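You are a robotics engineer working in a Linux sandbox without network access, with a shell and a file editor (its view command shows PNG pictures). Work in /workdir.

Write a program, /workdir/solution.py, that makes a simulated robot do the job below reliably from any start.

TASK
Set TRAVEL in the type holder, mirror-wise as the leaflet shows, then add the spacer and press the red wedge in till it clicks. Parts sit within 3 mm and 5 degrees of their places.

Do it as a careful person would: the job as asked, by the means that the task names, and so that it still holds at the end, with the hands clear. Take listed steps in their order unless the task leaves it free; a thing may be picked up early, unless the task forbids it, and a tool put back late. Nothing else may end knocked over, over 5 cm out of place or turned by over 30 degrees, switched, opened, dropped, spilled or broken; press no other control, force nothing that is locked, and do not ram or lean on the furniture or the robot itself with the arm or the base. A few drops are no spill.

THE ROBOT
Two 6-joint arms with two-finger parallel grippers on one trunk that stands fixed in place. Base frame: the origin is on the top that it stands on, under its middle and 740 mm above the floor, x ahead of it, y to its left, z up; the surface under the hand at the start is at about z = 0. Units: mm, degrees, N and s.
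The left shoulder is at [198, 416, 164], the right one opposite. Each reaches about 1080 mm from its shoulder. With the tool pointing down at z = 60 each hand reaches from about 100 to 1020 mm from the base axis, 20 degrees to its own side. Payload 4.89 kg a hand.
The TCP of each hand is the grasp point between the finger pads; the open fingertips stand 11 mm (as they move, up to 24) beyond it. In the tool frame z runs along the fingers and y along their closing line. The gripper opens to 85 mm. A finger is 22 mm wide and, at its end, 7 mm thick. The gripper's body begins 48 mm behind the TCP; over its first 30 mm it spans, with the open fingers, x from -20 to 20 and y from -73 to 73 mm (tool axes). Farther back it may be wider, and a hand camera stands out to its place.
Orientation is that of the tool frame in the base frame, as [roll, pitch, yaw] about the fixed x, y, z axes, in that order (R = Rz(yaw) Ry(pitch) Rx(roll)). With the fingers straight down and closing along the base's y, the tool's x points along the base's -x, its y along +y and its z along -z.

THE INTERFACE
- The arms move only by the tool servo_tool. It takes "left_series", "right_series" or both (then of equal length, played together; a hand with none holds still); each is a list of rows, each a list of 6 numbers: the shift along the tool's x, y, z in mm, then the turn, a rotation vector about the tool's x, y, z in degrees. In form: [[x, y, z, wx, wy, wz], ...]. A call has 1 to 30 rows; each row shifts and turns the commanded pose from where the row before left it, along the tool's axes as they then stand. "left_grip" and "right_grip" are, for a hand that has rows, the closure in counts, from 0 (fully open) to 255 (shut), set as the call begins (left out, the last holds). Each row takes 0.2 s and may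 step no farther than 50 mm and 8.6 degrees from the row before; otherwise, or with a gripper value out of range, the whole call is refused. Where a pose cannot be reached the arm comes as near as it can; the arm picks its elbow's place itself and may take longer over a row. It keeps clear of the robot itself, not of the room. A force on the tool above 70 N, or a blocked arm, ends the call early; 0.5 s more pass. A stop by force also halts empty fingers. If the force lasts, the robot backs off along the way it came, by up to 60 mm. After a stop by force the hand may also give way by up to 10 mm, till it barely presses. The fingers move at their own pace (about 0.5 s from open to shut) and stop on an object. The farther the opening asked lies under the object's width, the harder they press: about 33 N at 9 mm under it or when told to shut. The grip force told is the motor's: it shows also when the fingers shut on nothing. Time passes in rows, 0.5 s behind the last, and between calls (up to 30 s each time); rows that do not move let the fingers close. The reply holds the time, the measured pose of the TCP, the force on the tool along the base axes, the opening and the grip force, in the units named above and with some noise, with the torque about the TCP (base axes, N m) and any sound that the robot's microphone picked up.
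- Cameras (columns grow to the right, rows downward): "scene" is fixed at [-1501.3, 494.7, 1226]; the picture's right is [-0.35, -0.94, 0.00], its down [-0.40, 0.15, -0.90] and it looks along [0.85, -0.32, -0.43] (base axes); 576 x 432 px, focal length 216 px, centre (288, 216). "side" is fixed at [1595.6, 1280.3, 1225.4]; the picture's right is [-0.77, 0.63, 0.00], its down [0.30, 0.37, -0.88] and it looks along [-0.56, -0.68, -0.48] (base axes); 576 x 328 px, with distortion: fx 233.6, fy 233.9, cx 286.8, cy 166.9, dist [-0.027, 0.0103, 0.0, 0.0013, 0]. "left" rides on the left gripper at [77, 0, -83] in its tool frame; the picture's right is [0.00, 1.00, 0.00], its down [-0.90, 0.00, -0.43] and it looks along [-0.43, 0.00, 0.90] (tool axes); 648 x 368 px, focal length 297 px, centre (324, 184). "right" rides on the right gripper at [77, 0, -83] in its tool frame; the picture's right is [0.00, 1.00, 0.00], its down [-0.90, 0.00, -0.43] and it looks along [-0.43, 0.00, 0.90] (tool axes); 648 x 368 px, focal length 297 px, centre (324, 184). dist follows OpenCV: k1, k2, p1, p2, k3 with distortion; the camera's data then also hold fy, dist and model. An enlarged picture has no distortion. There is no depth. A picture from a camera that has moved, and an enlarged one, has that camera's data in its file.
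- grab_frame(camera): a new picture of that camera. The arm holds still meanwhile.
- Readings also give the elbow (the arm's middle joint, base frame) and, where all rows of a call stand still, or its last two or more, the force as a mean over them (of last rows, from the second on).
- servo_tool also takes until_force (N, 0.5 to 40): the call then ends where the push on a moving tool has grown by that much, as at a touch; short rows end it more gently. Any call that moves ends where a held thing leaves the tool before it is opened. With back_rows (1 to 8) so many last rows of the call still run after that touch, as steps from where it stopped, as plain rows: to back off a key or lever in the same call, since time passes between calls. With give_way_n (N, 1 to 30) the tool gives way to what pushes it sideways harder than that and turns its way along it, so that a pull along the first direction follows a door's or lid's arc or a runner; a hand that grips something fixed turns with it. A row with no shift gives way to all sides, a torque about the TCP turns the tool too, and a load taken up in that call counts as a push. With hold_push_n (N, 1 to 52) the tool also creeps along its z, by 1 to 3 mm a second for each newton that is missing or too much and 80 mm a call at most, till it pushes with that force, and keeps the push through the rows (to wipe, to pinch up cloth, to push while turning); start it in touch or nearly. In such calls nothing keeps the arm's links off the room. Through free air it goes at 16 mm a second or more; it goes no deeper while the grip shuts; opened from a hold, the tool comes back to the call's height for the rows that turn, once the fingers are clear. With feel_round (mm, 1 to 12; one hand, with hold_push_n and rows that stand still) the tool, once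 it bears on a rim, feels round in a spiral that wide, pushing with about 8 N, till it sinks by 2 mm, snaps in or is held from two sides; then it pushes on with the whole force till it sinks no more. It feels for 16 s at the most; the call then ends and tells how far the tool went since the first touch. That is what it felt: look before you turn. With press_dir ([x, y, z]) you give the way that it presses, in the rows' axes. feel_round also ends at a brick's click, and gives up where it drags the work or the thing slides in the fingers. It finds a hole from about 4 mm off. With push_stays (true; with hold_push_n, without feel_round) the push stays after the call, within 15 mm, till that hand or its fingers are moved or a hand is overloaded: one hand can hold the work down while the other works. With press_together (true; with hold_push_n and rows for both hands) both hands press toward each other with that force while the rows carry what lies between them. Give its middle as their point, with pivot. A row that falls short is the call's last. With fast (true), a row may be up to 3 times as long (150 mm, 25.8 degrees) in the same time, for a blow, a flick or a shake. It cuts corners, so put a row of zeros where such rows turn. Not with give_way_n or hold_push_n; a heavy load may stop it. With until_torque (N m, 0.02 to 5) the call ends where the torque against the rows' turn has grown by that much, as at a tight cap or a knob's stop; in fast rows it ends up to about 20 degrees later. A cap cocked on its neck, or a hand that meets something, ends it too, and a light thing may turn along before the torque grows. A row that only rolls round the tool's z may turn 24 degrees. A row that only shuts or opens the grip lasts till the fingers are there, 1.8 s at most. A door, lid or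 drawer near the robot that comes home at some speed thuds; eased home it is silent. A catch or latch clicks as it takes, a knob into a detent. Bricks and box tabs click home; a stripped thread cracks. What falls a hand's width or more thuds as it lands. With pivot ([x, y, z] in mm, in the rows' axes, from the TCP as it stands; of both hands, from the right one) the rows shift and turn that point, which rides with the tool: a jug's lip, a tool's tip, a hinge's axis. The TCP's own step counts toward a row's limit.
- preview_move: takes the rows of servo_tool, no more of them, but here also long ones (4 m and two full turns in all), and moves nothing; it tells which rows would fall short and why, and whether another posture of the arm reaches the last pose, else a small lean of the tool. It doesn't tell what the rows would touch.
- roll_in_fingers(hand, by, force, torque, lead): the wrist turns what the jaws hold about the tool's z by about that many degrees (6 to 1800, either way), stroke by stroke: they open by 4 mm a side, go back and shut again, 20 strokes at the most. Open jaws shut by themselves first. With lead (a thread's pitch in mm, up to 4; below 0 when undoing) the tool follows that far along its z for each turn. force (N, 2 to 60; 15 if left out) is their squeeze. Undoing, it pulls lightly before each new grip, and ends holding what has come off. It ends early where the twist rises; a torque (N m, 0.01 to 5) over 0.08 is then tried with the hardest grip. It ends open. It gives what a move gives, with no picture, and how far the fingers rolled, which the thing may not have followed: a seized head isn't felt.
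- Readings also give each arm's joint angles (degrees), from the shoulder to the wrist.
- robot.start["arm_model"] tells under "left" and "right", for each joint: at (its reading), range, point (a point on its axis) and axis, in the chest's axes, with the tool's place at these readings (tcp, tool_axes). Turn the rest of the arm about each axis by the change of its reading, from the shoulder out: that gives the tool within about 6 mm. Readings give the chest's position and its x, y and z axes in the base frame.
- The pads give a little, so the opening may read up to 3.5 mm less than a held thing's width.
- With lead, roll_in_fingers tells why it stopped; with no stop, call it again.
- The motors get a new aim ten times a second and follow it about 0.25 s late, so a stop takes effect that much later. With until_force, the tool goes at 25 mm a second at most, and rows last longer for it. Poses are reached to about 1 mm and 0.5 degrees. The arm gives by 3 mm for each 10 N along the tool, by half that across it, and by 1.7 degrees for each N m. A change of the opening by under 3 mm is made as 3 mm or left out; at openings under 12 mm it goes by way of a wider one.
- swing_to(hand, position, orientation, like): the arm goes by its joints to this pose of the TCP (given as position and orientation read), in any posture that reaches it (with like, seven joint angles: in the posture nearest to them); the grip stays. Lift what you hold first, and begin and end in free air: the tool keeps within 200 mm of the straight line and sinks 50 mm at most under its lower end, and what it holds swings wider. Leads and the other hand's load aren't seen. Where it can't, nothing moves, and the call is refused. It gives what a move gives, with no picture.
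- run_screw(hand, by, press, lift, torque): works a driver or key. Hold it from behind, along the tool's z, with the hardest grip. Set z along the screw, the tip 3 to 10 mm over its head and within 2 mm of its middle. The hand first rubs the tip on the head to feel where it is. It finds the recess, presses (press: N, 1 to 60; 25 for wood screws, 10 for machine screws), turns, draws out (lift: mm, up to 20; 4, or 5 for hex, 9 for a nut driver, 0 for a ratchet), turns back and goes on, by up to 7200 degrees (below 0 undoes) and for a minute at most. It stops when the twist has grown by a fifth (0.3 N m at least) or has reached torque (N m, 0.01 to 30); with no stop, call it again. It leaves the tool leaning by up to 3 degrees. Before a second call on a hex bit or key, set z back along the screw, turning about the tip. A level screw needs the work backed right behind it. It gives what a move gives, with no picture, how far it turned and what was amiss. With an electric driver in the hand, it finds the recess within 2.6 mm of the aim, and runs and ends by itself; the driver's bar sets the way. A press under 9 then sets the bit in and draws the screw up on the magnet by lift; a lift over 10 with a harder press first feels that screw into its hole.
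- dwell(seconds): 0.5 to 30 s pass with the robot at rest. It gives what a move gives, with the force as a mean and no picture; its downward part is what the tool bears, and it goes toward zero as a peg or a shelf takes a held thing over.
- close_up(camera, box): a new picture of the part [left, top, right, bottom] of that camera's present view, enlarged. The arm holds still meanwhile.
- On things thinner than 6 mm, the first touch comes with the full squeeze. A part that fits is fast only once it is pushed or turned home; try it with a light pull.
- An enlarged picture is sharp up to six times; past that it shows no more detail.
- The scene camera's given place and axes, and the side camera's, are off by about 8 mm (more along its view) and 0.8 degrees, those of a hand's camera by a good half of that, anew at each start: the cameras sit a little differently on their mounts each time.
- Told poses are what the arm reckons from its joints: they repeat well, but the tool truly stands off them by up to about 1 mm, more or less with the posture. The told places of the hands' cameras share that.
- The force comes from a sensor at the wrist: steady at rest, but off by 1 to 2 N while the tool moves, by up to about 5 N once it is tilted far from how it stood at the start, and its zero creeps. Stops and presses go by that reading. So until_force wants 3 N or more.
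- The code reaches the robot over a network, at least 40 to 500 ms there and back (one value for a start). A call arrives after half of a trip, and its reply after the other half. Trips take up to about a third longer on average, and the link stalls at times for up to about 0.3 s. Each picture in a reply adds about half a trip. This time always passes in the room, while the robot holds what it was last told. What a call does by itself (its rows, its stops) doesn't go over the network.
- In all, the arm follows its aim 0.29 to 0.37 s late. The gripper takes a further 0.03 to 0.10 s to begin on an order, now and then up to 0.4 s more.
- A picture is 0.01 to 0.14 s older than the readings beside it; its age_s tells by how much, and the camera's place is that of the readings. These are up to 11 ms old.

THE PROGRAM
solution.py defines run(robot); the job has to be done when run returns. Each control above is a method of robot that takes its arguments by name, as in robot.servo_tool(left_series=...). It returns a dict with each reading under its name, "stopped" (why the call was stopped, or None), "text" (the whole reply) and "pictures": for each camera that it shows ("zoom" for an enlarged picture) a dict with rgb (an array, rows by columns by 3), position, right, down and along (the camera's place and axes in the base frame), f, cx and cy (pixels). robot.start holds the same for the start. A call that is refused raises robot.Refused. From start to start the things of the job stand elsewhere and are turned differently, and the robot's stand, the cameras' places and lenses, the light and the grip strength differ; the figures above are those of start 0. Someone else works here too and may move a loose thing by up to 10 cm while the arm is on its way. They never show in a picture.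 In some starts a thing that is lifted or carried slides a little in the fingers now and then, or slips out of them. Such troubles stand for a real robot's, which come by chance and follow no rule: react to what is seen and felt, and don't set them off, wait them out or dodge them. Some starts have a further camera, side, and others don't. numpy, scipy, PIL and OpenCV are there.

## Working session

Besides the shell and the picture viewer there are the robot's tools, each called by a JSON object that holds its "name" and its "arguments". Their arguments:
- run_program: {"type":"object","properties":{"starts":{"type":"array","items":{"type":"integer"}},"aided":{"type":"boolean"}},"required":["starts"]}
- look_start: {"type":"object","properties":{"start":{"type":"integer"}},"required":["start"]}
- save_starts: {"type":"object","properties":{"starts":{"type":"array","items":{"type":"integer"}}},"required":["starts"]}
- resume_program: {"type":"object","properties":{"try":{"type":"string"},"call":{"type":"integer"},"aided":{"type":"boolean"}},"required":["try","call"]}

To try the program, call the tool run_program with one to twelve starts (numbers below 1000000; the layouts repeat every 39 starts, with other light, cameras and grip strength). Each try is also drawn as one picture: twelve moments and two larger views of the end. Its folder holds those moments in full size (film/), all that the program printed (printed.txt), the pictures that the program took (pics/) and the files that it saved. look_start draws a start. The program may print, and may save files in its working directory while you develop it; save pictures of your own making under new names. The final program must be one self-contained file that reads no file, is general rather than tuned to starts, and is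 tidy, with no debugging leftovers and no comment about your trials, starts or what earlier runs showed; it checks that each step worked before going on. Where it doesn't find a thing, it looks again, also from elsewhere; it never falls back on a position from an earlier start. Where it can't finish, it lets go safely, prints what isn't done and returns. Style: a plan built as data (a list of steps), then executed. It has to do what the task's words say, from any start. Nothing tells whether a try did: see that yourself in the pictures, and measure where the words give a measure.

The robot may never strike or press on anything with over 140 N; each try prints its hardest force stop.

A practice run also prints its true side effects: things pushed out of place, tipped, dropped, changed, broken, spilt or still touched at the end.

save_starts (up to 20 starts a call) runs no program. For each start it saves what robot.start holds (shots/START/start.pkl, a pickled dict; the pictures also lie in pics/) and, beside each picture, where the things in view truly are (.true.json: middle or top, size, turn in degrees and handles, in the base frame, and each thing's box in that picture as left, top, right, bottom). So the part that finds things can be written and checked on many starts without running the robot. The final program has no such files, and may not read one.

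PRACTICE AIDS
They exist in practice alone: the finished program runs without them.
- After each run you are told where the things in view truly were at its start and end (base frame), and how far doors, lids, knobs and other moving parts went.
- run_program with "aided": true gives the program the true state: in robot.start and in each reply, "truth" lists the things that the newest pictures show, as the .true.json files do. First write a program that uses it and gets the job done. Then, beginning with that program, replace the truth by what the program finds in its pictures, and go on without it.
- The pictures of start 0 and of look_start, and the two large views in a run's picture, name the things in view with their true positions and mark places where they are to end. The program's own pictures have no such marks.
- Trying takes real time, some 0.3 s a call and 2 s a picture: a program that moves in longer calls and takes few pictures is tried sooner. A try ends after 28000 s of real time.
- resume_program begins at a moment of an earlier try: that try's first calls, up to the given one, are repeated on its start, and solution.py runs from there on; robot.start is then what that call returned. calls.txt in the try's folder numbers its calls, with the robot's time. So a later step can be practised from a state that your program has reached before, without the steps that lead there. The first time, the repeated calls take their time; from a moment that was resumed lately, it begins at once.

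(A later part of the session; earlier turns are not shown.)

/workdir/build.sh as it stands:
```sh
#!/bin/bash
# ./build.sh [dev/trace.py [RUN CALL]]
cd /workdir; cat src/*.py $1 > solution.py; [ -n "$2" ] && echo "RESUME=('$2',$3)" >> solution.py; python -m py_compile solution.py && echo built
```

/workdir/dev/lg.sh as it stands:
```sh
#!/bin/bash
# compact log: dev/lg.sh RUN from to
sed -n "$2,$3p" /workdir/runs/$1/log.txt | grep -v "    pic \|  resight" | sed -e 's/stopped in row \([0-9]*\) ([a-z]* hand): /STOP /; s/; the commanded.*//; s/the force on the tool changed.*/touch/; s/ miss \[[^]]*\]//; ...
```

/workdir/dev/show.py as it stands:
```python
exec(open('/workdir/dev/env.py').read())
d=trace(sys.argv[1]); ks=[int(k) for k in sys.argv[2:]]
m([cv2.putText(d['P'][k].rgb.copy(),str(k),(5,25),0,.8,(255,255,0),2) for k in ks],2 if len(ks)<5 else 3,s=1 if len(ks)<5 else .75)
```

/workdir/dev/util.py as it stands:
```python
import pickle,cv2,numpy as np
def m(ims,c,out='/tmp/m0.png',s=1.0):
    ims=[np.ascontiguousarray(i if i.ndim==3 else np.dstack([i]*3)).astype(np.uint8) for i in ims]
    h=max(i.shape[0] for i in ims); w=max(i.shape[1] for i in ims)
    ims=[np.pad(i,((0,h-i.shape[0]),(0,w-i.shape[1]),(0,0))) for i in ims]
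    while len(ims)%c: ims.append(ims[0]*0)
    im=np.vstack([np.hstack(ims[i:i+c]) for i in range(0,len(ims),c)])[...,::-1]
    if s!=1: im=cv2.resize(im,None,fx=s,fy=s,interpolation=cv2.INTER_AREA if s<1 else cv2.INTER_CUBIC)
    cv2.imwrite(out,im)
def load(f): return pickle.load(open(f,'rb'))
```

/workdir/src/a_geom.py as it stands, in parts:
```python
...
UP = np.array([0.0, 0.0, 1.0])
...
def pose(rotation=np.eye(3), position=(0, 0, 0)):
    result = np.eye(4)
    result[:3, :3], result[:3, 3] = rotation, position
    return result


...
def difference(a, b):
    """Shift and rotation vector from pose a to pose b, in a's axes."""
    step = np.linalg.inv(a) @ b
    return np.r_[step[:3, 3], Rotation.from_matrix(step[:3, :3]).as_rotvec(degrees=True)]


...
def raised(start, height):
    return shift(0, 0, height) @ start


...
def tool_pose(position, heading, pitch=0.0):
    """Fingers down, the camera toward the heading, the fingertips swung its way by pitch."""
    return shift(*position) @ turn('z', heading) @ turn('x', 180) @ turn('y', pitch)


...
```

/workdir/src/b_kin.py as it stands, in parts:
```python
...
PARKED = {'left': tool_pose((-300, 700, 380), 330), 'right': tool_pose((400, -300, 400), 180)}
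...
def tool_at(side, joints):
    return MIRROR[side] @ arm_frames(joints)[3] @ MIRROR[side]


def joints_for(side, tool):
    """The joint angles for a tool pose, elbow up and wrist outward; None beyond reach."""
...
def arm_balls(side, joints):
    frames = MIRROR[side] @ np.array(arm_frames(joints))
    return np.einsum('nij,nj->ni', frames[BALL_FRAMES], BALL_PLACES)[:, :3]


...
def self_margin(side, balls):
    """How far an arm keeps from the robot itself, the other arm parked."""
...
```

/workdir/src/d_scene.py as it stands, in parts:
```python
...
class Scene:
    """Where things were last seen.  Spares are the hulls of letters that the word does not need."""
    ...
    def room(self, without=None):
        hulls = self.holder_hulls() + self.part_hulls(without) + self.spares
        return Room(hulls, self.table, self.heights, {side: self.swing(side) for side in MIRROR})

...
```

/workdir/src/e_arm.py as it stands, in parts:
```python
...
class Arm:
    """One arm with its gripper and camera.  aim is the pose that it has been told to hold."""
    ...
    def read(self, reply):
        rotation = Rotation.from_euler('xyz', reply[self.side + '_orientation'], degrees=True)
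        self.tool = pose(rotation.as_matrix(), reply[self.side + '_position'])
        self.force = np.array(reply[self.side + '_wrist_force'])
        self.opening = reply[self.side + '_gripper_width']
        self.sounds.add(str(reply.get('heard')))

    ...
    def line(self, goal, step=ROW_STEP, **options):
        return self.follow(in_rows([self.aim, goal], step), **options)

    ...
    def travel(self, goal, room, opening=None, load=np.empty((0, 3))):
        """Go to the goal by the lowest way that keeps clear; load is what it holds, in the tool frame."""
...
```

```bash
cd /workdir && python dev/show.py 025_start24 87 88 89 100 125 126 139 144 149; cp /tmp/m0.png /tmp/a.png; grep -n "TROUBLE\|STEP" runs/025_start1/log.txt | cut -c1-160 | sed -n 8,22p;  grep -n "TROUBLE\|STEP" runs/025_start19/log.txt | cut -c1-160 | tail -48 | head -12
```

```text
298: 307.2 STEP set the L call 155
325: 340.6 STEP set the spacer call 170
349: 363.3 STEP set the spacer call 183
361: 372.8 TROUBLE set the spacer stopped in row 6 (left hand): the held thing left the tool; the commanded pose is now the measured one
362: 372.8 STEP recover call 189
367: 374.4 STEP set the spacer call 191
421: 443.4 STEP set the spacer call 228
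448: 466.1 TROUBLE set the spacer it stopped 10 mm above the bottom of the channel
449: 466.1 STEP recover call 246
465: 483.2 STEP set the spacer call 255
496: 499.7 TROUBLE set the spacer not in place: L
497: 499.7 STEP recover call 264
500: 500.3 STEP set the L call 265
562: 587.5 TROUBLE set the L not found: L
563: 587.5 STEP recover call 313
384: 380.4 STEP set the V call 194
412: 423.5 STEP set the V call 211
439: 445.6 STEP set the E call 226
470: 469.3 STEP set the L call 245
499: 490.4 STEP set the spacer call 262
516: 512.8 TROUBLE set the spacer stopped in row 21 (right hand): the held thing left the tool; the commanded pose is now the measured one
517: 512.8 STEP recover call 272
522: 514.2 STEP set the spacer call 274
579: 562.0 STEP set the spacer call 303
604: 584.0 STEP set the spacer call 317
631: 603.7 STEP check the word and the spacer call 332
649: 607.6 STEP set the wedge call 334
```

View /tmp/a.png

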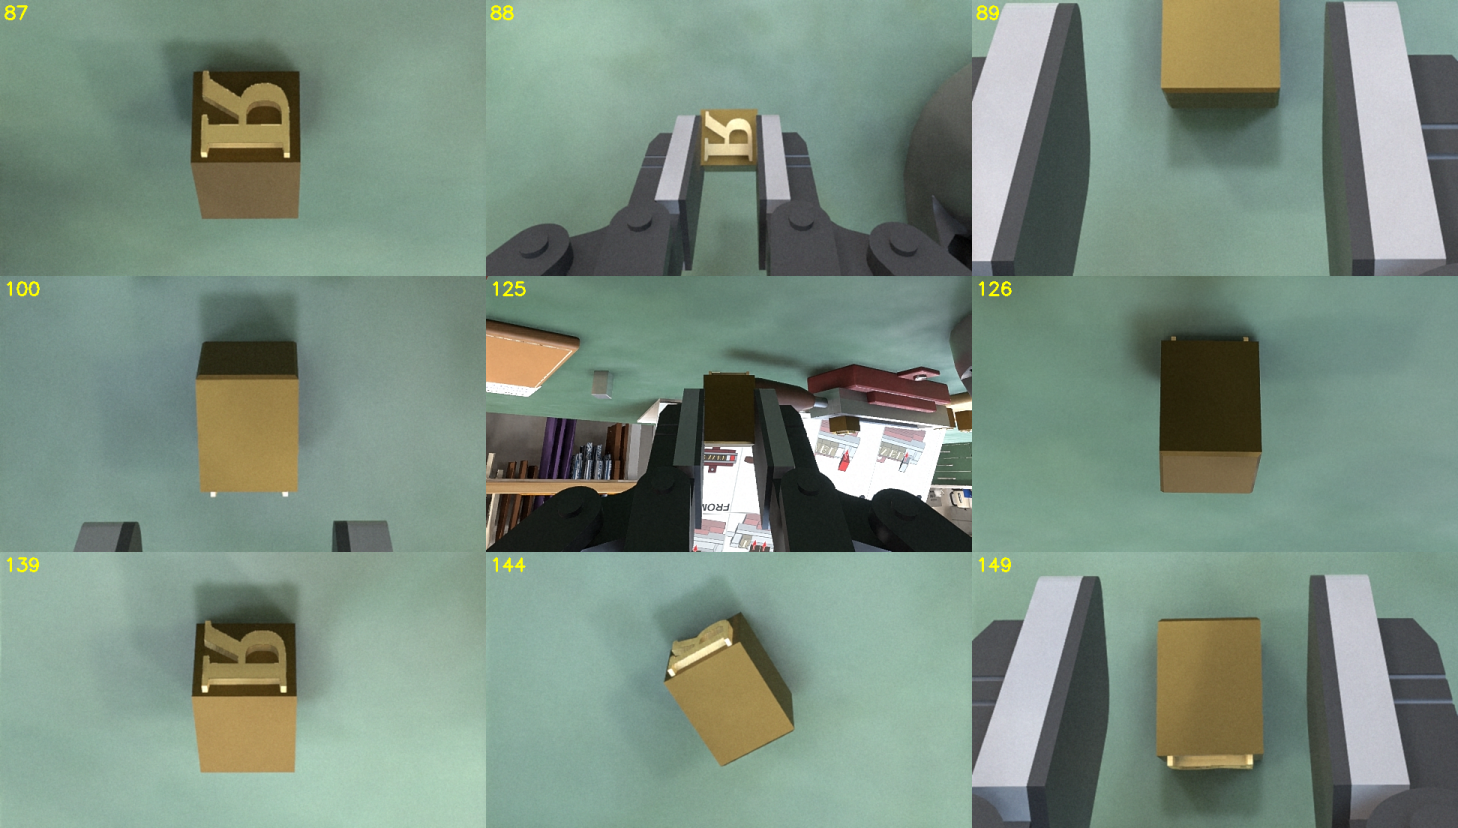

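```bash
cd /workdir && dev/lg.sh 025_start1 325 366;  dev/lg.sh 025_start1 421 530 | grep -v "open 85"; grep -n "pic " runs/025_start1/log.txt | awk -F: '$1>420 && $1<530' | tr -s ' ' | tr '\n' ';'
```

```text
 340.6 STEP set the spacer call 170
 340.6 advance spacer
 341.7 next_move -> [left,[97.4 84.3 20.2][180 0 108.6],G([0 0 -11.1][0 0 90] w12 c0),[80 150 20][180 0 180]]
 341.7 pick spacer [97.4 84.3 20.2][180 0 108.6] G([0 0 -11.1][0 0 90] w12 c0)
 344.2 send left 9 open 20.0 -> [97 83.9 81.6][179.8 0.1 18.9] F [0.7 -0.2 1.2] w 19.6 
 345.1 confirms pic64 spacer Fit([97.5 84.2 20.1][180 0 109.1] 0.97 68) True 
 346.1 send left 2 -> [97.2 84.1 61.9][179.9 0.2 19 ] F [0.2 -0.2 1 ] w 19.6 
 347.8 send left 7 {'uf': 5} -> [97.2 84 31.6][179.8 0.2 19 ] F [0 0.2 0.9] w 19.6 
 348.9 send left 1 open 0.0 -> [97.2 84 31.7][179.8 0.2 19.5] F [0.1 0.4 0.3] w 12.1 
 351.1 send left 6 -> [97.2 84.3 81.8][-179.9 -0.2 19 ] F [0.2 -0.4 0.1] w 12.1 
 351.1 put_down spacer G([0 0 -11.1][0 0 90] w12 c0) [80 150 20][180 0 180]
 354.7 send left 14 -> [79.8 149.7 81.2][-179.8 -0.2 90.2] F [0.2 -1.1 0.4] w 12.1 
 356.0 held pic65 spacer 0.97 [-0.14 -0.06 -0.32 -0.02 0 0 ]
 357.6 send left 3 -> [79.8 149.2 47 ][179.9 0 90.1] F [0.2 -0.2 1.1] w 12.1 
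 360.3 send left 10 {'uf': 4} -> [80.3 149.6 31.8][180 0 90.1] F [0.4 -0.3 1.8] w 12.1 STOP touch
 360.3 release spacer G([0.1 0 -11.1][0 0 90] w12 c0) [80 150 20][180 0 180]
 361.5 send left 1 open 19.0 -> [80.3 149.6 31.8][180 0 90.1] F [0.3 -0.2 1.1] w 18.7 
 362.6 send left 4 -> [79.8 150.5 81.6][179.9 0.1 90.1] F [-0.4 -0.2 0 ] w 18.7 
 363.3 confirms pic66 spacer Fit([80.4 149.5 20.1][180 0 -179.9] 0.94 64) True 
 363.3 STEP set the spacer call 183
 363.3 advance spacer
 363.3 next_move -> [left,[80.4 149.5 0.1][0 -0 0.1],G([-5.5 0 37.2][180 0 180] w17 c0),None]
 363.3 pick spacer [80.4 149.5 0.1][0 -0 0.1] G([-5.5 0 37.2][180 0 180] w17 c0)
 366.4 send left 18 open 25.0 -> [75.2 148.9 86.6][179.9 0.2 -179.8] F [0.1 0 0.4] w 24.9 
 367.2 confirms pic67 spacer Fit([80.4 150 -0.1][0 0 0.4] 0.97 71) True 
 368.4 send left 3 -> [74.4 150.3 66.9][-179.9 -0.2 -179.9] F [-0.2 -0.7 0.7] w 24.9 
 369.7 send left 6 {'uf': 5} -> [74.6 149.3 36.3][-179.9 -0.2 -179.9] F [-0.3 -0.5 0.9] w 24.9 
 370.6 send left 1 open 5.0 -> [74.6 149.3 36.3][-179.9 -0.2 -179.4] F [0 -0.8 0.9] w 16.7 
 372.8 send left 6 -> [74.8 150.5 87.5][179.7 0.1 -179.9] F [0.3 -0.5 0 ] w 5.5 STOP the held thing left the tool
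 372.8 TROUBLE set the spacer STOP the held thing left the tool
 372.8 STEP recover call 189
 372.8 recover 
 372.8 lose spacer [74.8 150.5 87.5] [80.36 150.01 -0.1 ]
 373.5 send left 1 open 24.0 -> [74.8 150.5 87.4][179.8 0.1 -179.9] F [0.2 -0.2 0 ] w 23.5 
 374.4 send left 2 -> [74.5 150.9 110.2][179.8 0.1 -179.9] F [0.4 -0.2 -0.4] w 23.5 
 443.4 STEP set the spacer call 228
 443.4 advance spacer
 443.4 next_move -> [left,[276 175.9 26.1][0 0 -134.5],G([-5.5 0 37.2][180 0 180] w17 c0),None]
 443.4 pick spacer [276 175.9 26.1][0 0 -134.5] G([-5.5 0 37.2][180 0 180] w17 c0)
 444.4 send left 3 open 25.0 -> [280.1 180 113.3][-179.8 0.3 45.4] F [0.6 0.3 0 ] w 23.5 
 445.1 confirms pic83 spacer Fit([276.6 176.5 26.1][0 0 -134.2] 0.97 33) True [11.01 0.11 0.15 0 0 0.74]
 446.0 send left 3 -> [280.2 180.1 93.4][179.7 0.3 45.9] F [0 0.3 0.8] w 23.5 
 447.3 send left 7 {'uf': 5} -> [279.9 179.9 63 ][179.8 -0.1 45.9] F [0 -0.4 0.8] w 23.5 
 448.5 send left 1 open 5.0 -> [279.5 180.3 63 ][180 -0.1 45.9] F [-1.3 1.4 1.2] w 17.2 slot [11.77 -0.44 -0.19] 
 450.8 send left 6 -> [280.4 180.7 113.5][179.9 -0.1 45.9] F [-0.3 0.7 -0.8] w 17.2 
 450.8 insert spacer G([-5.5 0 37.2][180 0 180] w17 c0)
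 452.2 send left 3 -> [290.7 190.5 99.1][-179.9 0.1 44.9] F [-0.4 0.4 0.5] w 17.2 slot [-3.23 0.12 35.93] 
 453.0 held pic84 spacer 0.74 [0.08 0.14 0.46 -0 2.26 0 ]
 453.0 rim 0.96 61 [0.06 -0.16 0 0 0 -0.04]
 454.3 send left 2 -> [290.7 190.3 93.3][-179.9 0 44.9] F [-0.3 -0.1 0.5] w 17.2 slot [-3.15 0.4 30.12] 
 456.5 send left 11 {'uf': 5} -> [290.8 190.4 73.9][-179.9 0 44.9] F [0.7 -0.4 1.2] w 17.2 slot [-3.3 0.4 10.72] STOP touch
 457.6 send left 2 -> [290.6 190.3 77.7][-179.9 0 44.9] F [0.6 -0.6 0.4] w 17.2 slot [-3.08 0.33 14.52] 
 458.9 send left 6 {'uf': 5} -> [289.8 190 73.8][-179.9 0 44.9] F [-0.5 0.3 1.5] w 17.2 slot [-2.31 -0.02 10.62] STOP touch
 460.0 send left 2 -> [289.7 191.8 77.9][179.6 0 45.4] F [-0.4 -0.4 -0.5] w 17.2 slot [-3.51 -0.99 14.72] 
 461.3 send left 6 {'uf': 5} -> [289.8 191.2 73.8][179.6 0 45.4] F [0.3 0.1 1.1] w 17.2 slot [-3.16 -0.5 10.62] STOP touch
 462.4 send left 2 -> [291.1 189.9 77.5][-179.8 0.1 44.9] F [0.3 -0.3 -0.2] w 17.2 slot [-3.09 0.9 14.33] 
 463.6 send left 6 {'uf': 5} -> [291.2 189.9 74 ][-179.8 0.1 44.9] F [0.2 -0.1 0.2] w 17.2 slot [-3.16 0.97 10.83] STOP touch
 464.8 send left 2 -> [289.7 191.2 77.8][-179.9 0.1 44.9] F [0.2 0 -1.2] w 17.2 slot [-3.02 -0.94 14.63] 
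 466.1 send left 6 {'uf': 5} -> [289.4 191.6 73.6][-179.8 0.1 44.9] F [-0.2 0 1.5] w 17.2 slot [-3.09 -1.5 10.43] STOP touch
 466.1 TROUBLE set the spacer it stopped 10 mm above the bottom of the channel
 466.1 STEP recover call 246
 466.1 recover 
 467.4 send left 3 -> [288.9 191.4 110.5][-179.8 0.1 44.9] F [-0.7 0 -0.9] w 17.2 
 467.5 put_down spacer G([-5.5 -0.1 37.2][180 0 180] w17 c0) [80 150 -0][0 0 0]
 474.1 send left 30 -> [75 148.5 86 ][179.9 0.2 -179.6] F [0.2 -0.6 -0.2] w 17.2 
 475.2 send left 1 -> [74.9 148.5 86.8][179.8 0.1 -179.7] F [-0.3 -0.3 0.2] w 17.2 
 476.1 held pic85 spacer 0.81 [-0.08 -0.59 -0.35 -0 1.8 0 ]
 477.8 send left 3 -> [74.5 150.2 52.6][179.9 0.1 179.8] F [0.8 0 0.9] w 17.2 
 480.6 send left 10 {'uf': 4} -> [74.7 150 37 ][179.9 0.1 179.8] F [0.7 0.3 0.8] w 17.2 STOP touch
 480.6 release spacer G([-5.5 0.4 37.2][180 0 180] w17 c0) [80 150 -0][0 0 0]
 481.6 send left 1 open 24.0 -> [74.7 150 37 ][179.9 0.1 -179.7] F [0.2 0.3 1.1] w 24.0 
 482.6 send left 4 -> [74.3 150.8 87.4][-180 0.1 -179.7] F [0 0 0.1] w 24.0 
 483.2 confirms pic86 spacer Fit([81.8 149.9 0.1][0 0 2.2] 0.75 37) True 
 483.2 STEP set the spacer call 255
 483.2 advance spacer
 483.2 check_row 6
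 489.4 confirms pic87 T Fit([219.3 119.6 26 ][0 0 -135.8] 0.85 60) leg 0.63 True [-0.19 -0.27 0.02 0 0 -0.89]
 489.5 confirms pic87 R Fit([230.8 130.7 26 ][0 0 -134.9] 0.82 58) leg 0.76 True [-0.26 0.03 0.03 0 0 -0.01]
 489.6 confirms pic87 A Fit([242.3 142.4 26 ][0 0 -134.1] 0.82 59) leg 0.77 True [-0.11 -0.07 0 0 0 0.78]
 489.6 confirms pic87 V Fit([253.5 154.1 26 ][0 0 -135.6] 0.80 48) leg 0.70 True [0.09 -0.42 -0.01 0 0 -0.62]
 489.6 confirms pic87 E Fit([264.5 164.7 26 ][0 0 -135.2] 0.88 73) leg 0.76 True [0.19 -0.07 0.03 0 0 -0.28]
 489.6 confirms pic87 L Fit([271.9 177.8 26.1][0 0 -135.2] 0.41 -16) leg 0.00 False [0.34 -4.16 0.07 0 0 -0.29]
 492.9 confirms pic88 L Fit([269.6 173.8 26 ][0 0 -129] 0.33 -31) leg 0.00 False [4.73 -2.97 0 0 0 5.9 ]
 496.7 confirms pic89 L Fit([270.5 168.1 26 ][0 0 -129] 0.32 -25) leg 0.00 False [8.13 1.72 -0.04 0 0 5.98]
 499.7 confirms pic90 L Fit([272.5 175.3 26 ][0 0 -122.1] 0.33 -28) leg 0.00 False [1.65 -1.91 0.01 0 0 12.79]
 499.7 lose L [254.89 154.89 36.99]
 499.7 TROUBLE set the spacer not in place: L
 499.7 STEP recover call 264
 499.7 recover 
 500.3 send left 1 -> [254.8 64.5 209.2][-179.8 11.9 -89.8] F [0.7 0.3 1.8] w 85.1 
 500.3 STEP set the L call 265
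 500.3 advance L
 500.3 find [L] [[254.89 154.89 9.99]]
 508.2 hints pic91 L -> []
 517.9 hints pic93 L -> []
 526.1 hints pic96 L -> []
 531.7 hints pic100 L -> []
 538.6 hints pic102 L -> []
426: 445.0 pic 83 f 1749;435: 452.9 pic 84 f 614;455: 476.0 pic 85 f 614;462: 483.2 pic 86 f 1747;470: 489.4 pic 87 f 595;484: 492.8 pic 88 f 980;488: 496.6 pic 89 f 988;492: 499.6 pic 90 f 988;505: 507.1 pic 91 f 297;506: 507.8 pic 92 f 1090;510: 515.1 pic 93 f 297;511: 516.0 pic 94 f 1772;512: 517.3 pic 95 f 1042;515: 522.8 pic 96 f 297;516: 523.5 pic 97 f 1781;517: 524.6 pic 98 f 1781;518: 525.7 pic 99 f 1783;521: 530.4 pic 100 f 297;522: 531.2 pic 101 f 1783;525: 535.7 pic 102 f 297;526: 536.5 pic 103 f 1783;529: 543.1 pic 104 f 297;
```

```bash
cd /workdir && dev/lg.sh 025_start19 604 830 | grep -v "open 85" | grep "STEP\|TROUBLE\|confirms.*\(spacer\|wedge\| L \)\|slot" | head -60
```

```text
 584.0 STEP set the spacer call 317
 586.3 confirms pic101 spacer Fit([159.8 310.1 -0.2][-0 -0 -30] 0.93 65) True 
 593.6 send right 12 -> [270.4 488.3 100.7][180 10.3 -89.9] F [0 0.5 -0.6] w 16.8 slot [-3.39 -0.21 36.74] 
 595.6 send right 2 -> [270.5 488.1 94.5][180 10.3 -89.9] F [0.3 0.5 -0.2] w 16.8 slot [-3.19 0.3 30.54] 
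 598.2 send right 11 {'uf': 5} -> [270 488.2 63.6][180 10.3 -89.9] F [0.2 0.5 1.9] w 16.8 slot [-3.29 -0.2 -0.36] 
 599.2 send right 1 -> [270 488.2 63.6][180 10.3 -89.9] F [0.1 0.7 2.4] w 16.8 slot [-3.29 -0.2 -0.36] 
 601.0 send right 6 {'uf': 4} -> [269.8 484.1 63.5][180 10.3 -89.9] F [0.7 2.4 0.4] w 16.8 slot [0.81 -0.4 -0.46] STOP touch
 602.0 send right 1 open 24.0 -> [269.7 484.2 62.4][-179.5 10.1 -89.8] F [0.1 0.9 -0.2] w 24.1 slot [0.84 -0.17 -1.54] 
 603.7 confirms pic103 spacer Fit([270 480.7 26 ][0 0 -90.1] 1.00 32) True [0.43 -0.59 0.06 0 0 -0.02]
 603.7 STEP check the word and the spacer call 332
 607.5 confirms pic104 L Fit([270.6 467.5 25.9][0 0 -89.9] 0.87 63) leg 0.78 True [0.47 -0.01 -0.01 0 0 0.16]
 607.6 confirms pic104 spacer Fit([270.6 480.6 25.8][0 0 -90.3] 0.93 36) True [0.58 0.02 -0.08 0 0 -0.26]
 607.6 STEP set the wedge call 334
 611.8 confirms pic105 wedge Fit([373.2 210.8 2 ][-0 -77.1 -58.6] 0.87 45) True 
 627.8 confirms pic107 wedge Fit([380.6 340.6 -0.4][0 0 -179.9] 1.00 79) True 
 627.8 STEP set the wedge call 347
 639.7 confirms pic108 wedge Fit([381.3 341.3 -0.5][0 0 -179.5] 1.00 79) True 
 647.2 send left 18 -> [271.4 501.5 100.3][-179.8 0.3 -90 ] F [0.8 -0.7 -1.3] w 16.8 slot [-3.03 0.9 37.2 ] 
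 650.0 send left 8 {'uf': 5} -> [270.7 502.2 77.7][180 -0.1 -90 ] F [0.9 -1.2 -0.5] w 16.8 slot [-3.47 0.55 14.63] 
 651.3 send left 6 {'uf': 4} -> [270.6 500.4 77.9][180 0 -90] F [0.8 1.8 -0.8] w 16.8 slot [-1.73 0.45 14.82] STOP touch
 652.7 send left 2 -> [270.6 500.5 77.8][180 0.1 -90 ] F [0.6 0.3 -0.7] w 16.8 slot [-1.9 0.45 14.71] 
 655.1 send left 6 {'uf': 5} -> [270.4 501.4 64 ][179.9 0.1 -90 ] F [0.3 0.1 1 ] w 16.8 slot [-2.8 0.18 0.91] STOP touch
 655.8 send left 1 open 24.0 -> [270.4 501.4 64 ][180 0.1 -90 ] F [0.9 -0.7 0.2] w 23.7 slot [-2.8 0.25 0.91] 
 657.4 confirms pic110 wedge Fit([270.7 496 26.1][0 0 -89.5] 0.98 50) True [-2.06 0.12 0.2 0 0 0.53]
 657.4 STEP press the wedge in till it clicks call 365
 660.9 confirms pic111 wedge Fit([270.3 495.4 26.2][0 0 -90.5] 1.00 57) True [-1.53 -0.33 0.28 0 0 -0.47]
 675.2 STEP check the locked holder call 382
 681.7 confirms pic112 L Fit([270.5 468.8 26 ][0 0 -90.9] 0.65 26) leg 0.75 True [-0.79 -0.12 0.09 0 0 -0.82]
 681.8 confirms pic112 spacer Fit([270.6 481.2 25.9][0 0 -85.7] 0.83 28) True [-0.01 -0.04 -0 0 0 4.37]
 681.8 confirms pic112 wedge Fit([270.2 495.9 25.9][0 0 -88.8] 0.97 38) True [-2.03 -0.39 0.02 0 0 1.23]
 685.5 confirms pic113 spacer Fit([269.9 482.3 25.9][0 0 -89.7] 0.66 12) False [-1.16 -0.67 0.04 0 0 0.29]
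 688.6 confirms pic114 spacer Fit([271.4 473.1 25.9][0 0 -87.4] 0.67 9) False [8.06 0.83 -0.03 0 0 2.61]
 691.7 confirms pic115 spacer Fit([269.5 481.9 25.8][0 0 -88.7] 0.65 12) False [-0.72 -1.17 -0.06 0 0 1.34]
 691.7 TROUBLE check the locked holder not in place: spacer
 691.7 STEP recover call 391
 692.4 STEP set the spacer call 392
 776.4 confirms pic145 spacer Fit([475.5 556.4 20.4][180 0 -9.4] 0.42 -46) False 
 776.4 confirms pic147 spacer Fit([475.5 556.4 20.4][180 0 -9.4] 0.42 -46) False 
 776.4 confirms pic149 spacer Fit([475.5 556.4 20.4][180 0 -9.4] 0.42 -46) False 
```

```bash
cd /workdir && dev/lg.sh 025_start1 367 420 | grep -v "open 85"; python dev/show.py 025_start1 83 84 87 88 89 90; cp /tmp/m0.png /tmp/a.png;  python dev/show.py 025_start19 112 113 114 115
```

```text
 374.4 STEP set the spacer call 191
 374.4 advance spacer
 374.4 find [spacer] [[74.8 150.5 9.99],[80.36 150.01 9.99]]
 382.2 hints pic68 spacer -> []
 394.2 hints pic70 spacer -> [[82.51 176.89 9.93]]
 394.7 inspect spacer [82.51 176.89 9.93]
 415.5 confirms pic75 spacer Fit([82.7 176.5 0.1][0 0 -104.9] 0.93 189) True 
 416.2 next_move -> [left,[82.7 176.5 0.1][0 0 75.1],G([-5.5 0 37.2][180 0 180] w17 c0),None]
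 416.2 pick spacer [82.7 176.5 0.1][0 0 75.1] G([-5.5 0 37.2][180 0 180] w17 c0)
 419.2 send left 7 open 25.0 -> [80.7 170.9 87.1][179.8 -0.1 -104.6] F [0.5 -0.8 1 ] w 25.5 
 419.9 confirms pic80 spacer Fit([82.3 177 -0.1][0 0 75.8] 0.84 51) True 
 420.9 send left 3 -> [80.9 171.9 67.5][179.7 0 -104 ] F [0.3 0.2 0.5] w 25.5 
 422.1 send left 7 {'uf': 5} -> [80.8 171.7 36.7][-179.8 -0.2 -104.1] F [-0.4 -0.2 1.3] w 25.5 
 422.9 send left 1 open 5.0 -> [80.8 171.7 36.8][-179.8 -0.2 -104 ] F [0 0 1.1] w 16.7 
 424.6 send left 6 -> [80.9 172 87.3][179.8 0 -104.5] F [0.4 0 -0.4] w 16.7 
 424.6 insert spacer G([-5.5 0 37.2][180 0 180] w17 c0)
 430.7 send left 30 -> [227.3 168.3 96.6][-179.9 -0.1 106.8] F [-0.7 -0.5 0 ] w 16.7 
 433.5 send left 13 -> [290.3 190 98.9][-179.8 -0.1 44.9] F [0 -0.6 -0.5] w 16.7 slot [-2.73 0.13 35.71] 
 434.4 held pic81 spacer 0.96 [0.31 1.33 1.46 -0 0.03 0 ]
 434.4 rim 0.96 61 [0.16 0.2 0 0 0 -0.01]
 435.5 send left 2 -> [289.3 190.7 93.6][179.7 -0.1 44.9] F [-0.4 -0.5 -0.3] w 16.7 slot [-2.51 0.58 30.42] 
 438.3 send left 11 {'uf': 5} -> [289.8 190.8 62.7][179.7 -0.2 44.9] F [0.6 -0.1 1.4] w 16.7 slot [-3 0.86 -0.49] STOP touch
 439.3 send left 1 -> [289.8 190.5 63.5][179.7 -0.2 44.9] F [0.2 0.1 0.7] w 16.7 slot [-2.79 1.07 0.31] 
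 440.6 send left 5 {'uf': 4} -> [288.3 189.3 63.7][179.7 -0.2 44.9] F [1 0.2 -0.1] w 16.7 slot [-0.88 0.86 0.51] STOP touch
 440.6 release spacer G([-5.5 -1.3 37.2][180 0 180] w17 c0) [284.4 184.2 26 ][0 0 -134.9]
 441.7 send left 1 open 24.0 -> [288.4 189.3 63.7][-179.8 -0.1 44.9] F [0.4 0 0.6] w 23.5 slot [-0.88 0.61 0.51] 
 442.6 send left 4 -> [288.1 189.4 113.3][-179.8 -0.2 44.9] F [0.1 0 0 ] w 23.5 
 443.4 confirms pic82 spacer Fit([276 175.9 26.1][0 0 -134.5] 0.91 29) True [11.91 0.16 0.08 0 0 0.46]
```

View /tmp/a.png

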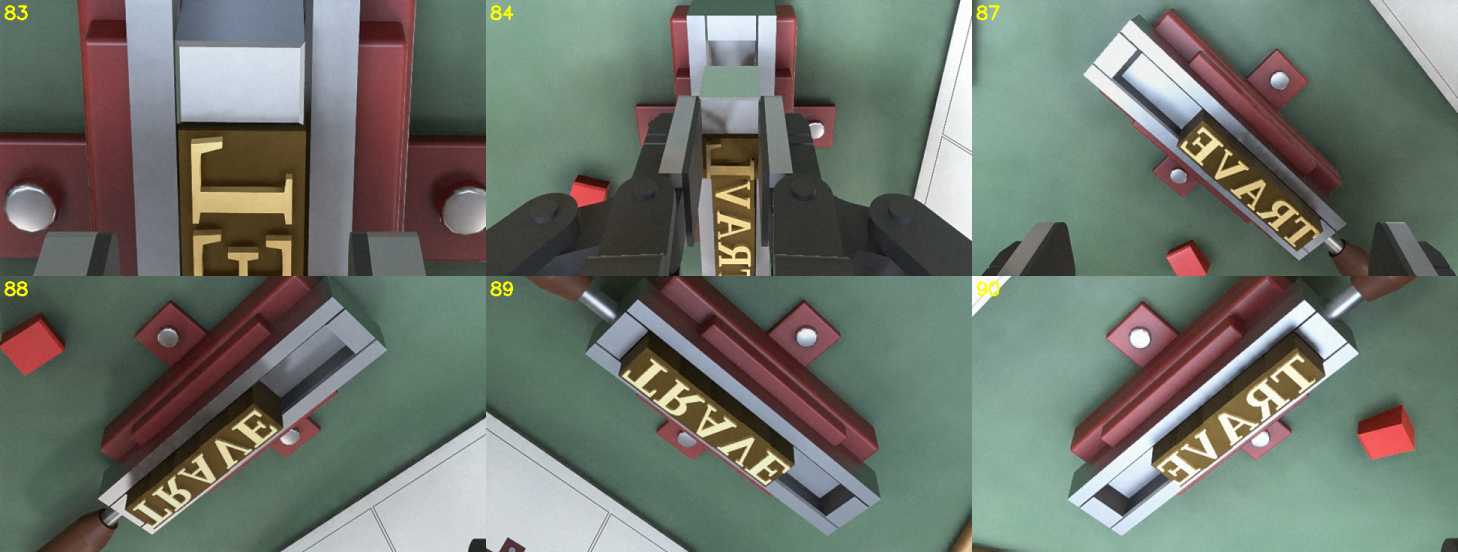

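View /tmp/m0.png

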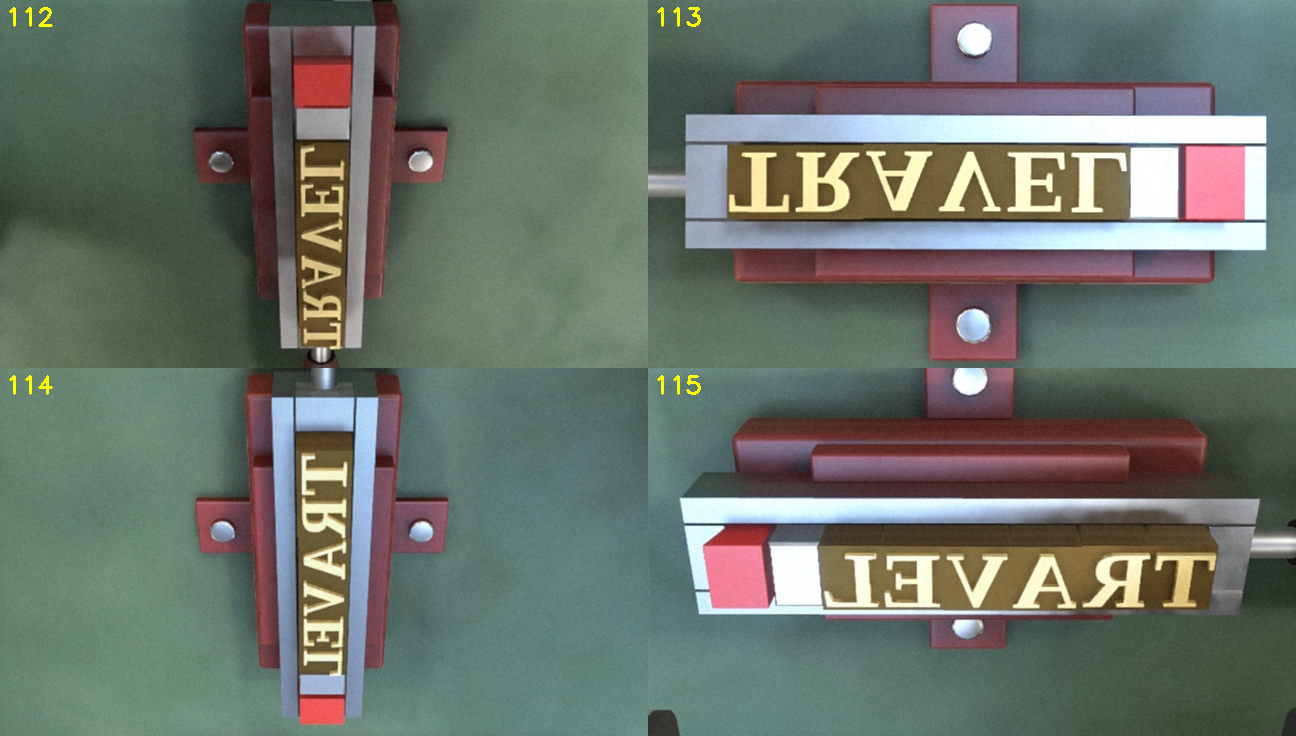

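```bash
cd /workdir && python - <<'E'
exec(open('/workdir/dev/env.py').read())
from PIL import Image
import json
out=[]
for s,n in ((0,'scene'),(0,'side'),(35,'scene'),(35,'side')):
    im=np.array(Image.open('shots/%d/pics/000_%s.png'%(s,n)).convert('RGB')); j=json.load(open('shots/%d/pics/000_%s.json'%(s,n)))
    R=np.array([j['right'],j['down'],j['along']]); 
    def pr(p):
        l=R@(np.array(p)-j['position']); return np.array([j['cx'],j['cy']])+j['f']*l[:2]/l[2]
    c=pr((-30,0,450)).astype(int); S=5
    x0,y0=max(c[0]-60,0),max(c[1]-75,0)
    crop=cv2.resize(im[y0:y0+140,x0:x0+120],None,fx=S,fy=S,interpolation=cv2.INTER_CUBIC)
    for z in range(0,1200,100):
        q=((pr((-30,0,z))-(x0,y0))*S).astype(int); cv2.circle(crop,tuple(q),3,(255,0,0),-1)
        q=((pr((-130,0,z))-(x0,y0))*S).astype(int); cv2.circle(crop,tuple(q),2,(255,255,0),-1)
    full=np.zeros((700,600,3),np.uint8); full[:crop.shape[0],:crop.shape[1]]=crop
    out.append(full); print(j['position'])
Image.fromarray(np.hstack(out)).resize((1920,560)).save('/tmp/m0.png')
E
grep -rn "preview" dev/*.py | head; ls dev
```

```text
[-1501.3, 494.7, 1226.0]
[1595.6, 1280.3, 1225.4]
[344.8, 1941.8, 1022.0]
[1669.9, 583.9, 956.0]
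dev/explore3.py:27:    print(robot.preview_move(left_series=L.rows([213, 352, 30], down(180), n=4))['text'])
dev/explore5.py:11:        t = robot.preview_move(**{A.side + '_series': rows})['text']
dev/explore6.py:10:        t = robot.preview_move(**{A.side + '_series': rows})['text']
dev/probe2.py:12:        t = robot.preview_move(**{A.side + '_series': [difference(p, q).tolist() for p, q in zip(poses, poses[1:])]})['text']
arm0.py
cal1.pkl
cal10.pkl
cal13.pkl
cal19.pkl
cal23.pkl
cal24.pkl
cal27.pkl
cal3.pkl
cal35.pkl
cal7.pkl
ed.py
env.py
explore1.py
explore2.py
explore3.py
explore4.py
explore5.py
explore6.py
explore7.py
fit_reach.py
fit_reach2.py
fit_reach3.py
gather1.py
glyphs.pkl
lg.sh
lib.py
look1.py
lq.pkl
m1.py
m2.py
m3.py
m4.py
m5.py
m6.py
meas.py
mont.py
phys1.py
phys2.py
phys3.py
phys4.py
probe2.py
reach.pkl
show.py
t_cal.py
t_chart.py
t_held.py
t_held2.py
t_held3.py
t_holder.py
t_kin.py
t_match.py
t_match2.py
t_plan.py
t_reach.py
t_spots.py
trace.py
util.py
x32.pkl
x32b.pkl
```

View /tmp/m0.png

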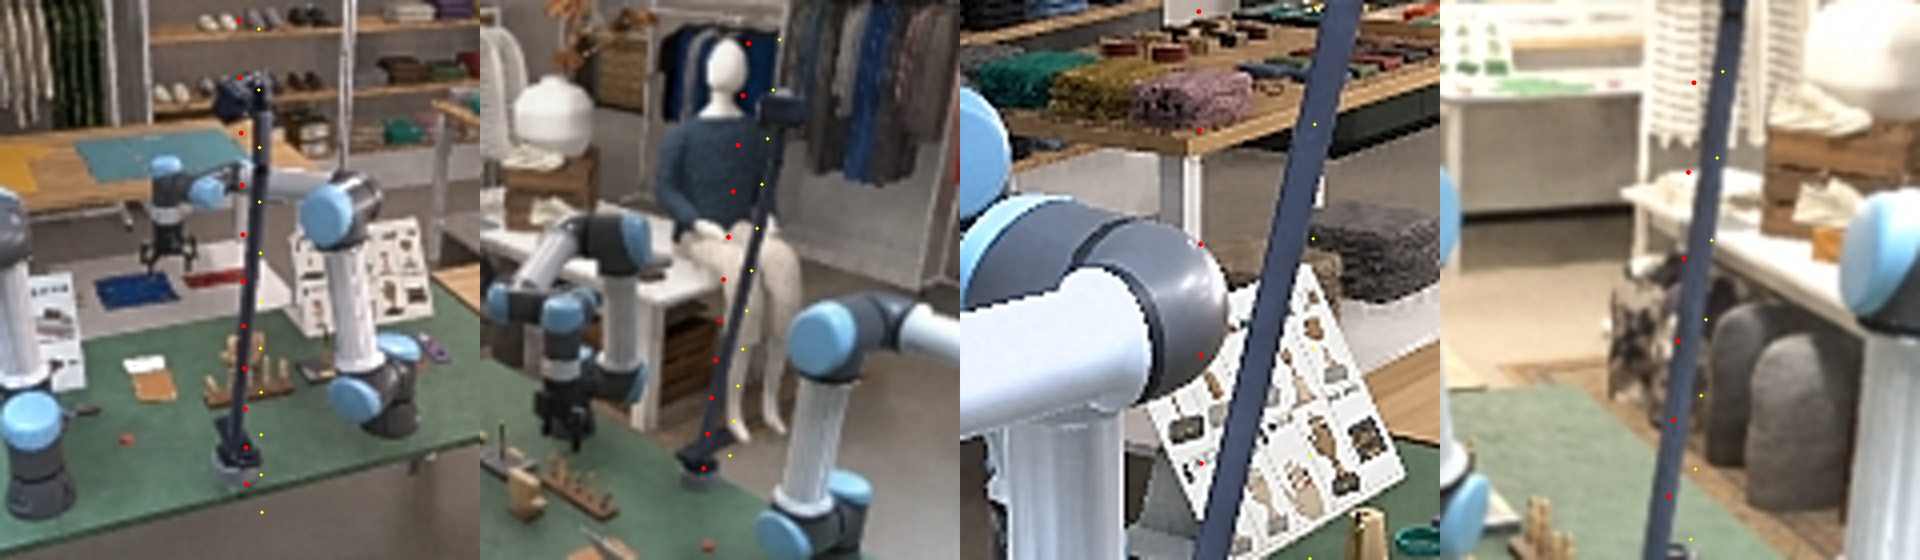

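```bash
cd /workdir && cat dev/probe2.py dev/t_reach.py; cat dev/explore6.py | head -40; cat dev/fit_reach3.py | head -50; cat dev/ed.py dev/util.py
```

```text
def run(robot):
    L = Arm(robot, 'left'); R = Arm(robot, 'right')
    rng = np.random.default_rng(1); out = []
    def up(A, z): A.line(raised(A.aim, z - A.aim[2, 3]))
    up(L, 380); up(R, 400); R.travel(tool_pose((400, -300, 400), 180))
    L.travel(tool_pose((300, 700, 380), 220), opening=26)
    def probe(A, a, b):
        j0, j1 = joints_for(A.side, A.aim), joints_for(A.side, a)
        if j1 is None or abs(j1[5]) > 150: return
        poses = [tool_at(A.side, j0 + (j1 - j0) * k / 6) for k in range(6)] + [pose(a[:3, :3], a[:3, 3] + (b - a[:3, 3]) * k / 24) for k in range(25)]
        t = robot.preview_move(**{A.side + '_series': [difference(p, q).tolist() for p, q in zip(poses, poses[1:])]})['text']
        out.append((A.side, poses, t))
    B = np.array([60, 420, 0.])
    for k in range(330):
        az = rng.uniform(-1.2, 1.2); e = np.array([np.cos(az), np.sin(az), 0]); z = rng.choice([25, 42, 63, 110, 160, 250, 380]) * UP
        probe(L, tool_pose(B + 340 * e + z, rng.uniform(0, 360), rng.choice([0, 0, 15, -15, 30, -30, 45, -45])), B + 100 * e + z)
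    L.travel(tool_pose((-300, 700, 380), 330)); print(L.joints)
    R.travel(tool_pose((400, 0, 400), 230), opening=26)
    for k in range(330):
        x = rng.uniform(60, 330); z = rng.choice([25, 42, 63, 110, 160, 250, 380])
        probe(R, tool_pose((x, 130, z), rng.uniform(0, 360), rng.choice([0, 0, 0, 15, -15, 30, -30])), np.array([x, 610, z]))
    pickle.dump((out, L.joints), open('probe2.pkl', 'wb'))
import pickle,time
exec(open('src/a_geom.py').read()); exec(open('src/b_kin.py').read())
np.set_printoptions(suppress=True,linewidth=170,precision=1)
data,LJ=pickle.load(open('dev/reach.pkl','rb'))
t=time.time()
for s in ('left','right'):
    b=np.array([reach_margin(side,p[k]) for side,p,k,why in data if k<31 and side==s]); o=np.array([reach_margin(side,p[k-1]) for side,p,k,why in data if side==s])
    print(s,np.sort(b)[-14:],np.percentile(o[o>-999],[5,25,50,75]),(o<-999).mean())
print(time.time()-t, len(data))
parts=make_parts()
for hx,hy in ((320,290),(320,340),(320,440),(270,290),(270,340),(270,390),(270,440),(220,440)):
    H=shift(hx,hy,37)@turn('z',-90)
    for side in ('left','right'):
        row=[]
        for p in (parts[0],parts[3],parts[7]):
            row.append([int(max(-99,max(reach_margin(side,H@p.place@shift(-4,0,14)@turn('y',tau)@tool_pose((0,0,24),h)) for h in (0,180)))) for tau in (0,10,20,30)])
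        print(hx,hy,side,row)
import re
def run(robot):
    L = Arm(robot, 'left'); Rr = Arm(robot, 'right')
    L.move([*L.p[:2], 380]); Rr.move([*Rr.p[:2], 380], grip=170)
    Rr.move([330, 100, 300], down(270))
    def probe(A, p0, p, R):
        keep = A.p, A.R
        rows = A.rows(p0, R, n=4); A.p, A.R = np.array(p0, float), R
        rows += A.rows(p, R, n=26); A.p, A.R = keep
        t = robot.preview_move(**{A.side + '_series': rows})['text']
        mm = re.search(r'row (\d+)', t)
        w = re.search(r'\(row \d+: ([^;]*)', t)
        return (int(mm.group(1)) if mm else 31), (w.group(1) if w else '')
    for park in ([200, 900, 380], [-100, 880, 380], [-300, 700, 380]):
        L.move(park, down(180 + (40 if park[0] < 0 else 0))); print('park', L.last['left_joint angles'])
        for x in (220, 270, 320):
            line = []; why = set()
            for tilt in (0, -15, -25, -38):
                k, t = probe(Rr, [x, 280, 63], [x, 540, 63], down(270, tilt))
                line.append('%4d' % (280 + (k - 4) * 10) if k > 4 else '  --'); why.add(t)
            print(x, *line, why)
    shot(Rr, 'a')
    # resolution far out
    Rr.move([270, 380, 250], down(270, -15)); Rr.move([270, 380, 130], down(270, -15))
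    print(Rr.last['right_joint angles'])
    print([robot.servo_tool(right_series=[[0, d, 0, 0, 0, 0]])['right_position'] for d in [.3] * 6 + [-.3] * 6])
    Rr.move([270, 380, 250]); Rr.move([380, 0, 330], down(180))
    L.move([200, 900, 380], down(180)); L.move([150, 800, 170], down(180), grip=170)
    j = L.last['left_joint angles']; print(j)
    try:
        rep = robot.swing_to(hand='left', position=[150, 800, 150], orientation=[180, 0, 180], like=[j[0], j[1] + 15, 0, j[3] - 10, -50, -90, j[6] + 180])
        L.read(rep); print(rep['left_joint angles'], rep['time_s'], rep['stopped'])
        e = np.array([np.cos(.9), np.sin(.9), 0]); B = np.array([60, 420, 0.])
        for z, tilt in ((35, 0), (63, 0), (110, 0), (55, 38), (55, -38)):
            line = []
            for rel in range(0, 360, 30):
                k, t = probe(L, B + 360 * e + [0, 0, z], B + 100 * e + [0, 0, z], down(np.degrees(.9) + rel, tilt))
                line.append('%4d' % (360 - (k - 5) * 10) if k > 4 else '  --')
            print(z, '%3d' % tilt, *line)
    except robot.Refused as ex: print(ex)
import pickle,re,collections
exec(open('src/a_geom.py').read()); exec(open('src/b_kin.py').read())
np.set_printoptions(suppress=True,linewidth=170,precision=1)
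data,LJ=pickle.load(open('dev/reach.pkl','rb'))
S=[]
for side,poses,k,why in data:
    for i in range(6,min(k,30)+1):
        j=joints_for(side,poses[i])
        if j is None or j[1]<-50: continue
        bad=(i==k)
        if bad and 'meet' not in why: continue
        if not bad and i<k-2 and i%5: continue
        S.append((side,j,bad,poses[i],why))
def frames(side,j): return [MIRROR[side]@f for f in arm_frames(j)]
F=np.array([frames(s,j) for s,j,*_ in S]); bad=np.array([s[2] for s in S]); right=np.array([s[0]=='right' for s in S])
FL=np.array(frames('left',LJ))[None]
def ap(F,p): return F[...,:3,:3]@np.array(p,float)+F[...,:3,3]
LINKS=[('column',0,(0,0,-140),(0,0,0),4,80),('shoulder',0,(0,50,0),(0,155,0),3,80),('upper',1,(0,137,-370),(0,137,-60),7,65),('elbow',1,(0,0,0),(0,150,0),4,65),
 ('fore',2,(0,7,-330),(0,7,-60),6,45),('wrist',2,(0,0,0),(0,134,0),3,60),('grip',3,(0,0,-280),(0,0,-100),5,55),('cam',3,(80,0,-100),(80,0,-100),1,20),('fing',3,(0,0,-50),(0,0,0),2,40)]
def pts(F): return np.stack([ap(F[:,f],p) for n,f,a,b,c,r in LINKS for p in np.linspace(a,b,c)],1)
idx=np.concatenate([[i]*l[4] for i,l in enumerate(LINKS)])
P=pts(F); PL=pts(FL)
n=len(LINKS)
Dself=np.full((len(F),n,n),999.); Doth=Dself.copy()
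for a in range(n):
    for b in range(n):
        if a<3 and b>4: Dself[:,a,b]=np.linalg.norm(P[:,idx==a,None]-P[:,None,idx==b],axis=-1).min((1,2))
        Doth[right,a,b]=np.linalg.norm(PL[:,idx==a,None]-P[right][:,None,idx==b],axis=-1).min((1,2))
def gaps(q,detail=False):
    r=q[:n]; rr=r[:,None]+r[None]
    pole=(np.hypot(P[...,0]-q[n],P[...,1])-r[idx]-q[n+1])
    pole=np.where(P[...,2]<q[n+2],pole,999).min(1)
    G=np.c_[(Dself-rr).reshape(len(F),-1),(Doth-rr).reshape(len(F),-1),pole]
    return G if detail else G.min(1)
q0=np.array([l[5] for l in LINKS]+[0,40,900.])
def res(q):
    g=gaps(q); return np.r_[np.where(bad,np.maximum(g,0)*2,np.maximum(-g,0)),(q-q0)*.25]
r=least_squares(res,q0,loss='soft_l1',f_scale=3); q=r.x; print(q)
g=gaps(q); G=gaps(q,True)
def nm(i): return 'pole' if i==2*n*n else ('self' if i<n*n else 'oth')+':'+LINKS[i%(n*n)//n][0]+'-'+LINKS[i%n][0]
for s,mk in (('left',~right),('right',right)):
    print(s,'bad gap pct',np.percentile(g[bad&mk],[5,50,80,90,95,100]),'ok',np.percentile(g[~bad&mk],[0,1,5,10]))
print(collections.Counter(nm(i) for i in G.argmin(1)[bad]))
for i in np.where(bad&(g>8))[0][:25]: print(S[i][0],S[i][3][:3,3],S[i][1],round(g[i]),nm(G[i].argmin()),S[i][4][-12:])
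print('too strict')
for i in np.where(~bad&(g<-15))[0][:25]: print(S[i][0],S[i][3][:3,3],S[i][1],round(g[i]),nm(G[i].argmin()))
def sub(f,a,b):
    f='/workdir/src/'+f if '/' not in f else f
    s=open(f).read(); assert s.count(a)==1,(f,s.count(a),a); open(f,'w').write(s.replace(a,b))
def between(f,a,b,new):
    f='/workdir/src/'+f if '/' not in f else f
    s=open(f).read(); assert s.count(a)==1,(f,s.count(a),a); i=s.index(a); j=s.index(b,i+1) if b else len(s); open(f,'w').write(s[:i]+new+s[j:])
import pickle,cv2,numpy as np
def m(ims,c,out='/tmp/m0.png',s=1.0):
    ims=[np.ascontiguousarray(i if i.ndim==3 else np.dstack([i]*3)).astype(np.uint8) for i in ims]
    h=max(i.shape[0] for i in ims); w=max(i.shape[1] for i in ims)
    ims=[np.pad(i,((0,h-i.shape[0]),(0,w-i.shape[1]),(0,0))) for i in ims]
    while len(ims)%c: ims.append(ims[0]*0)
    im=np.vstack([np.hstack(ims[i:i+c]) for i in range(0,len(ims),c)])[...,::-1]
    if s!=1: im=cv2.resize(im,None,fx=s,fy=s,interpolation=cv2.INTER_AREA if s<1 else cv2.INTER_CUBIC)
    cv2.imwrite(out,im)
def load(f): return pickle.load(open(f,'rb'))
```

```bash
cd /workdir && cat > dev/probe3.py <<'E'

import pickle
def run(robot):
    L = Arm(robot, 'left'); R = Arm(robot, 'right'); room=Scene().room()
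    rng = np.random.default_rng(2); out = []
    def up(A, z): A.line(raised(A.aim, z - A.aim[2, 3]))
    up(L, 400); up(R, 400); R.travel(PARKED['right'],room)
    L.travel(tool_pose((330, 400, 400), 180),room,26); L.travel(tool_pose((230, 200, 400), 150),room,26)
    def probe(A, a, b):
        j0, j1 = joints_for(A.side, A.aim), joints_for(A.side, a)
        if j1 is None or abs(j1[5]) > 150: return
        poses = [tool_at(A.side, j0 + (j1 - j0) * k / 6) for k in range(6)] + [pose(a[:3, :3], a[:3, 3] + (b - a[:3, 3]) * k / 24) for k in range(25)]
        if any(joints_for(A.side,p) is None or self_margin(A.side,arm_balls(A.side,joints_for(A.side,p)))<5 for p in poses[:7]): return
        t = robot.preview_move(**{A.side + '_series': [difference(p, q).tolist() for p, q in zip(poses, poses[1:])]})['text']
        out.append((A.side, poses, t))
    while len(out)<700:
        az = rng.uniform(-0.5, 3.2); e = np.array([np.cos(az), np.sin(az), 0]); z = rng.choice([25, 42, 63, 110, 160, 250, 380]) * UP
        c=np.array([rng.uniform(-120,20),0,0])
        probe(L, tool_pose(c + 190 * e + z, rng.uniform(0, 360), rng.choice([0, 0, 15, -15, 30, -30, 45, -45])), c - 30 * e + z)
    pickle.dump(out, open('probe3.pkl', 'wb')); print(out[0][2]); print(out[5][2])
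E
./build.sh dev/probe3.py
```

```text
built
```

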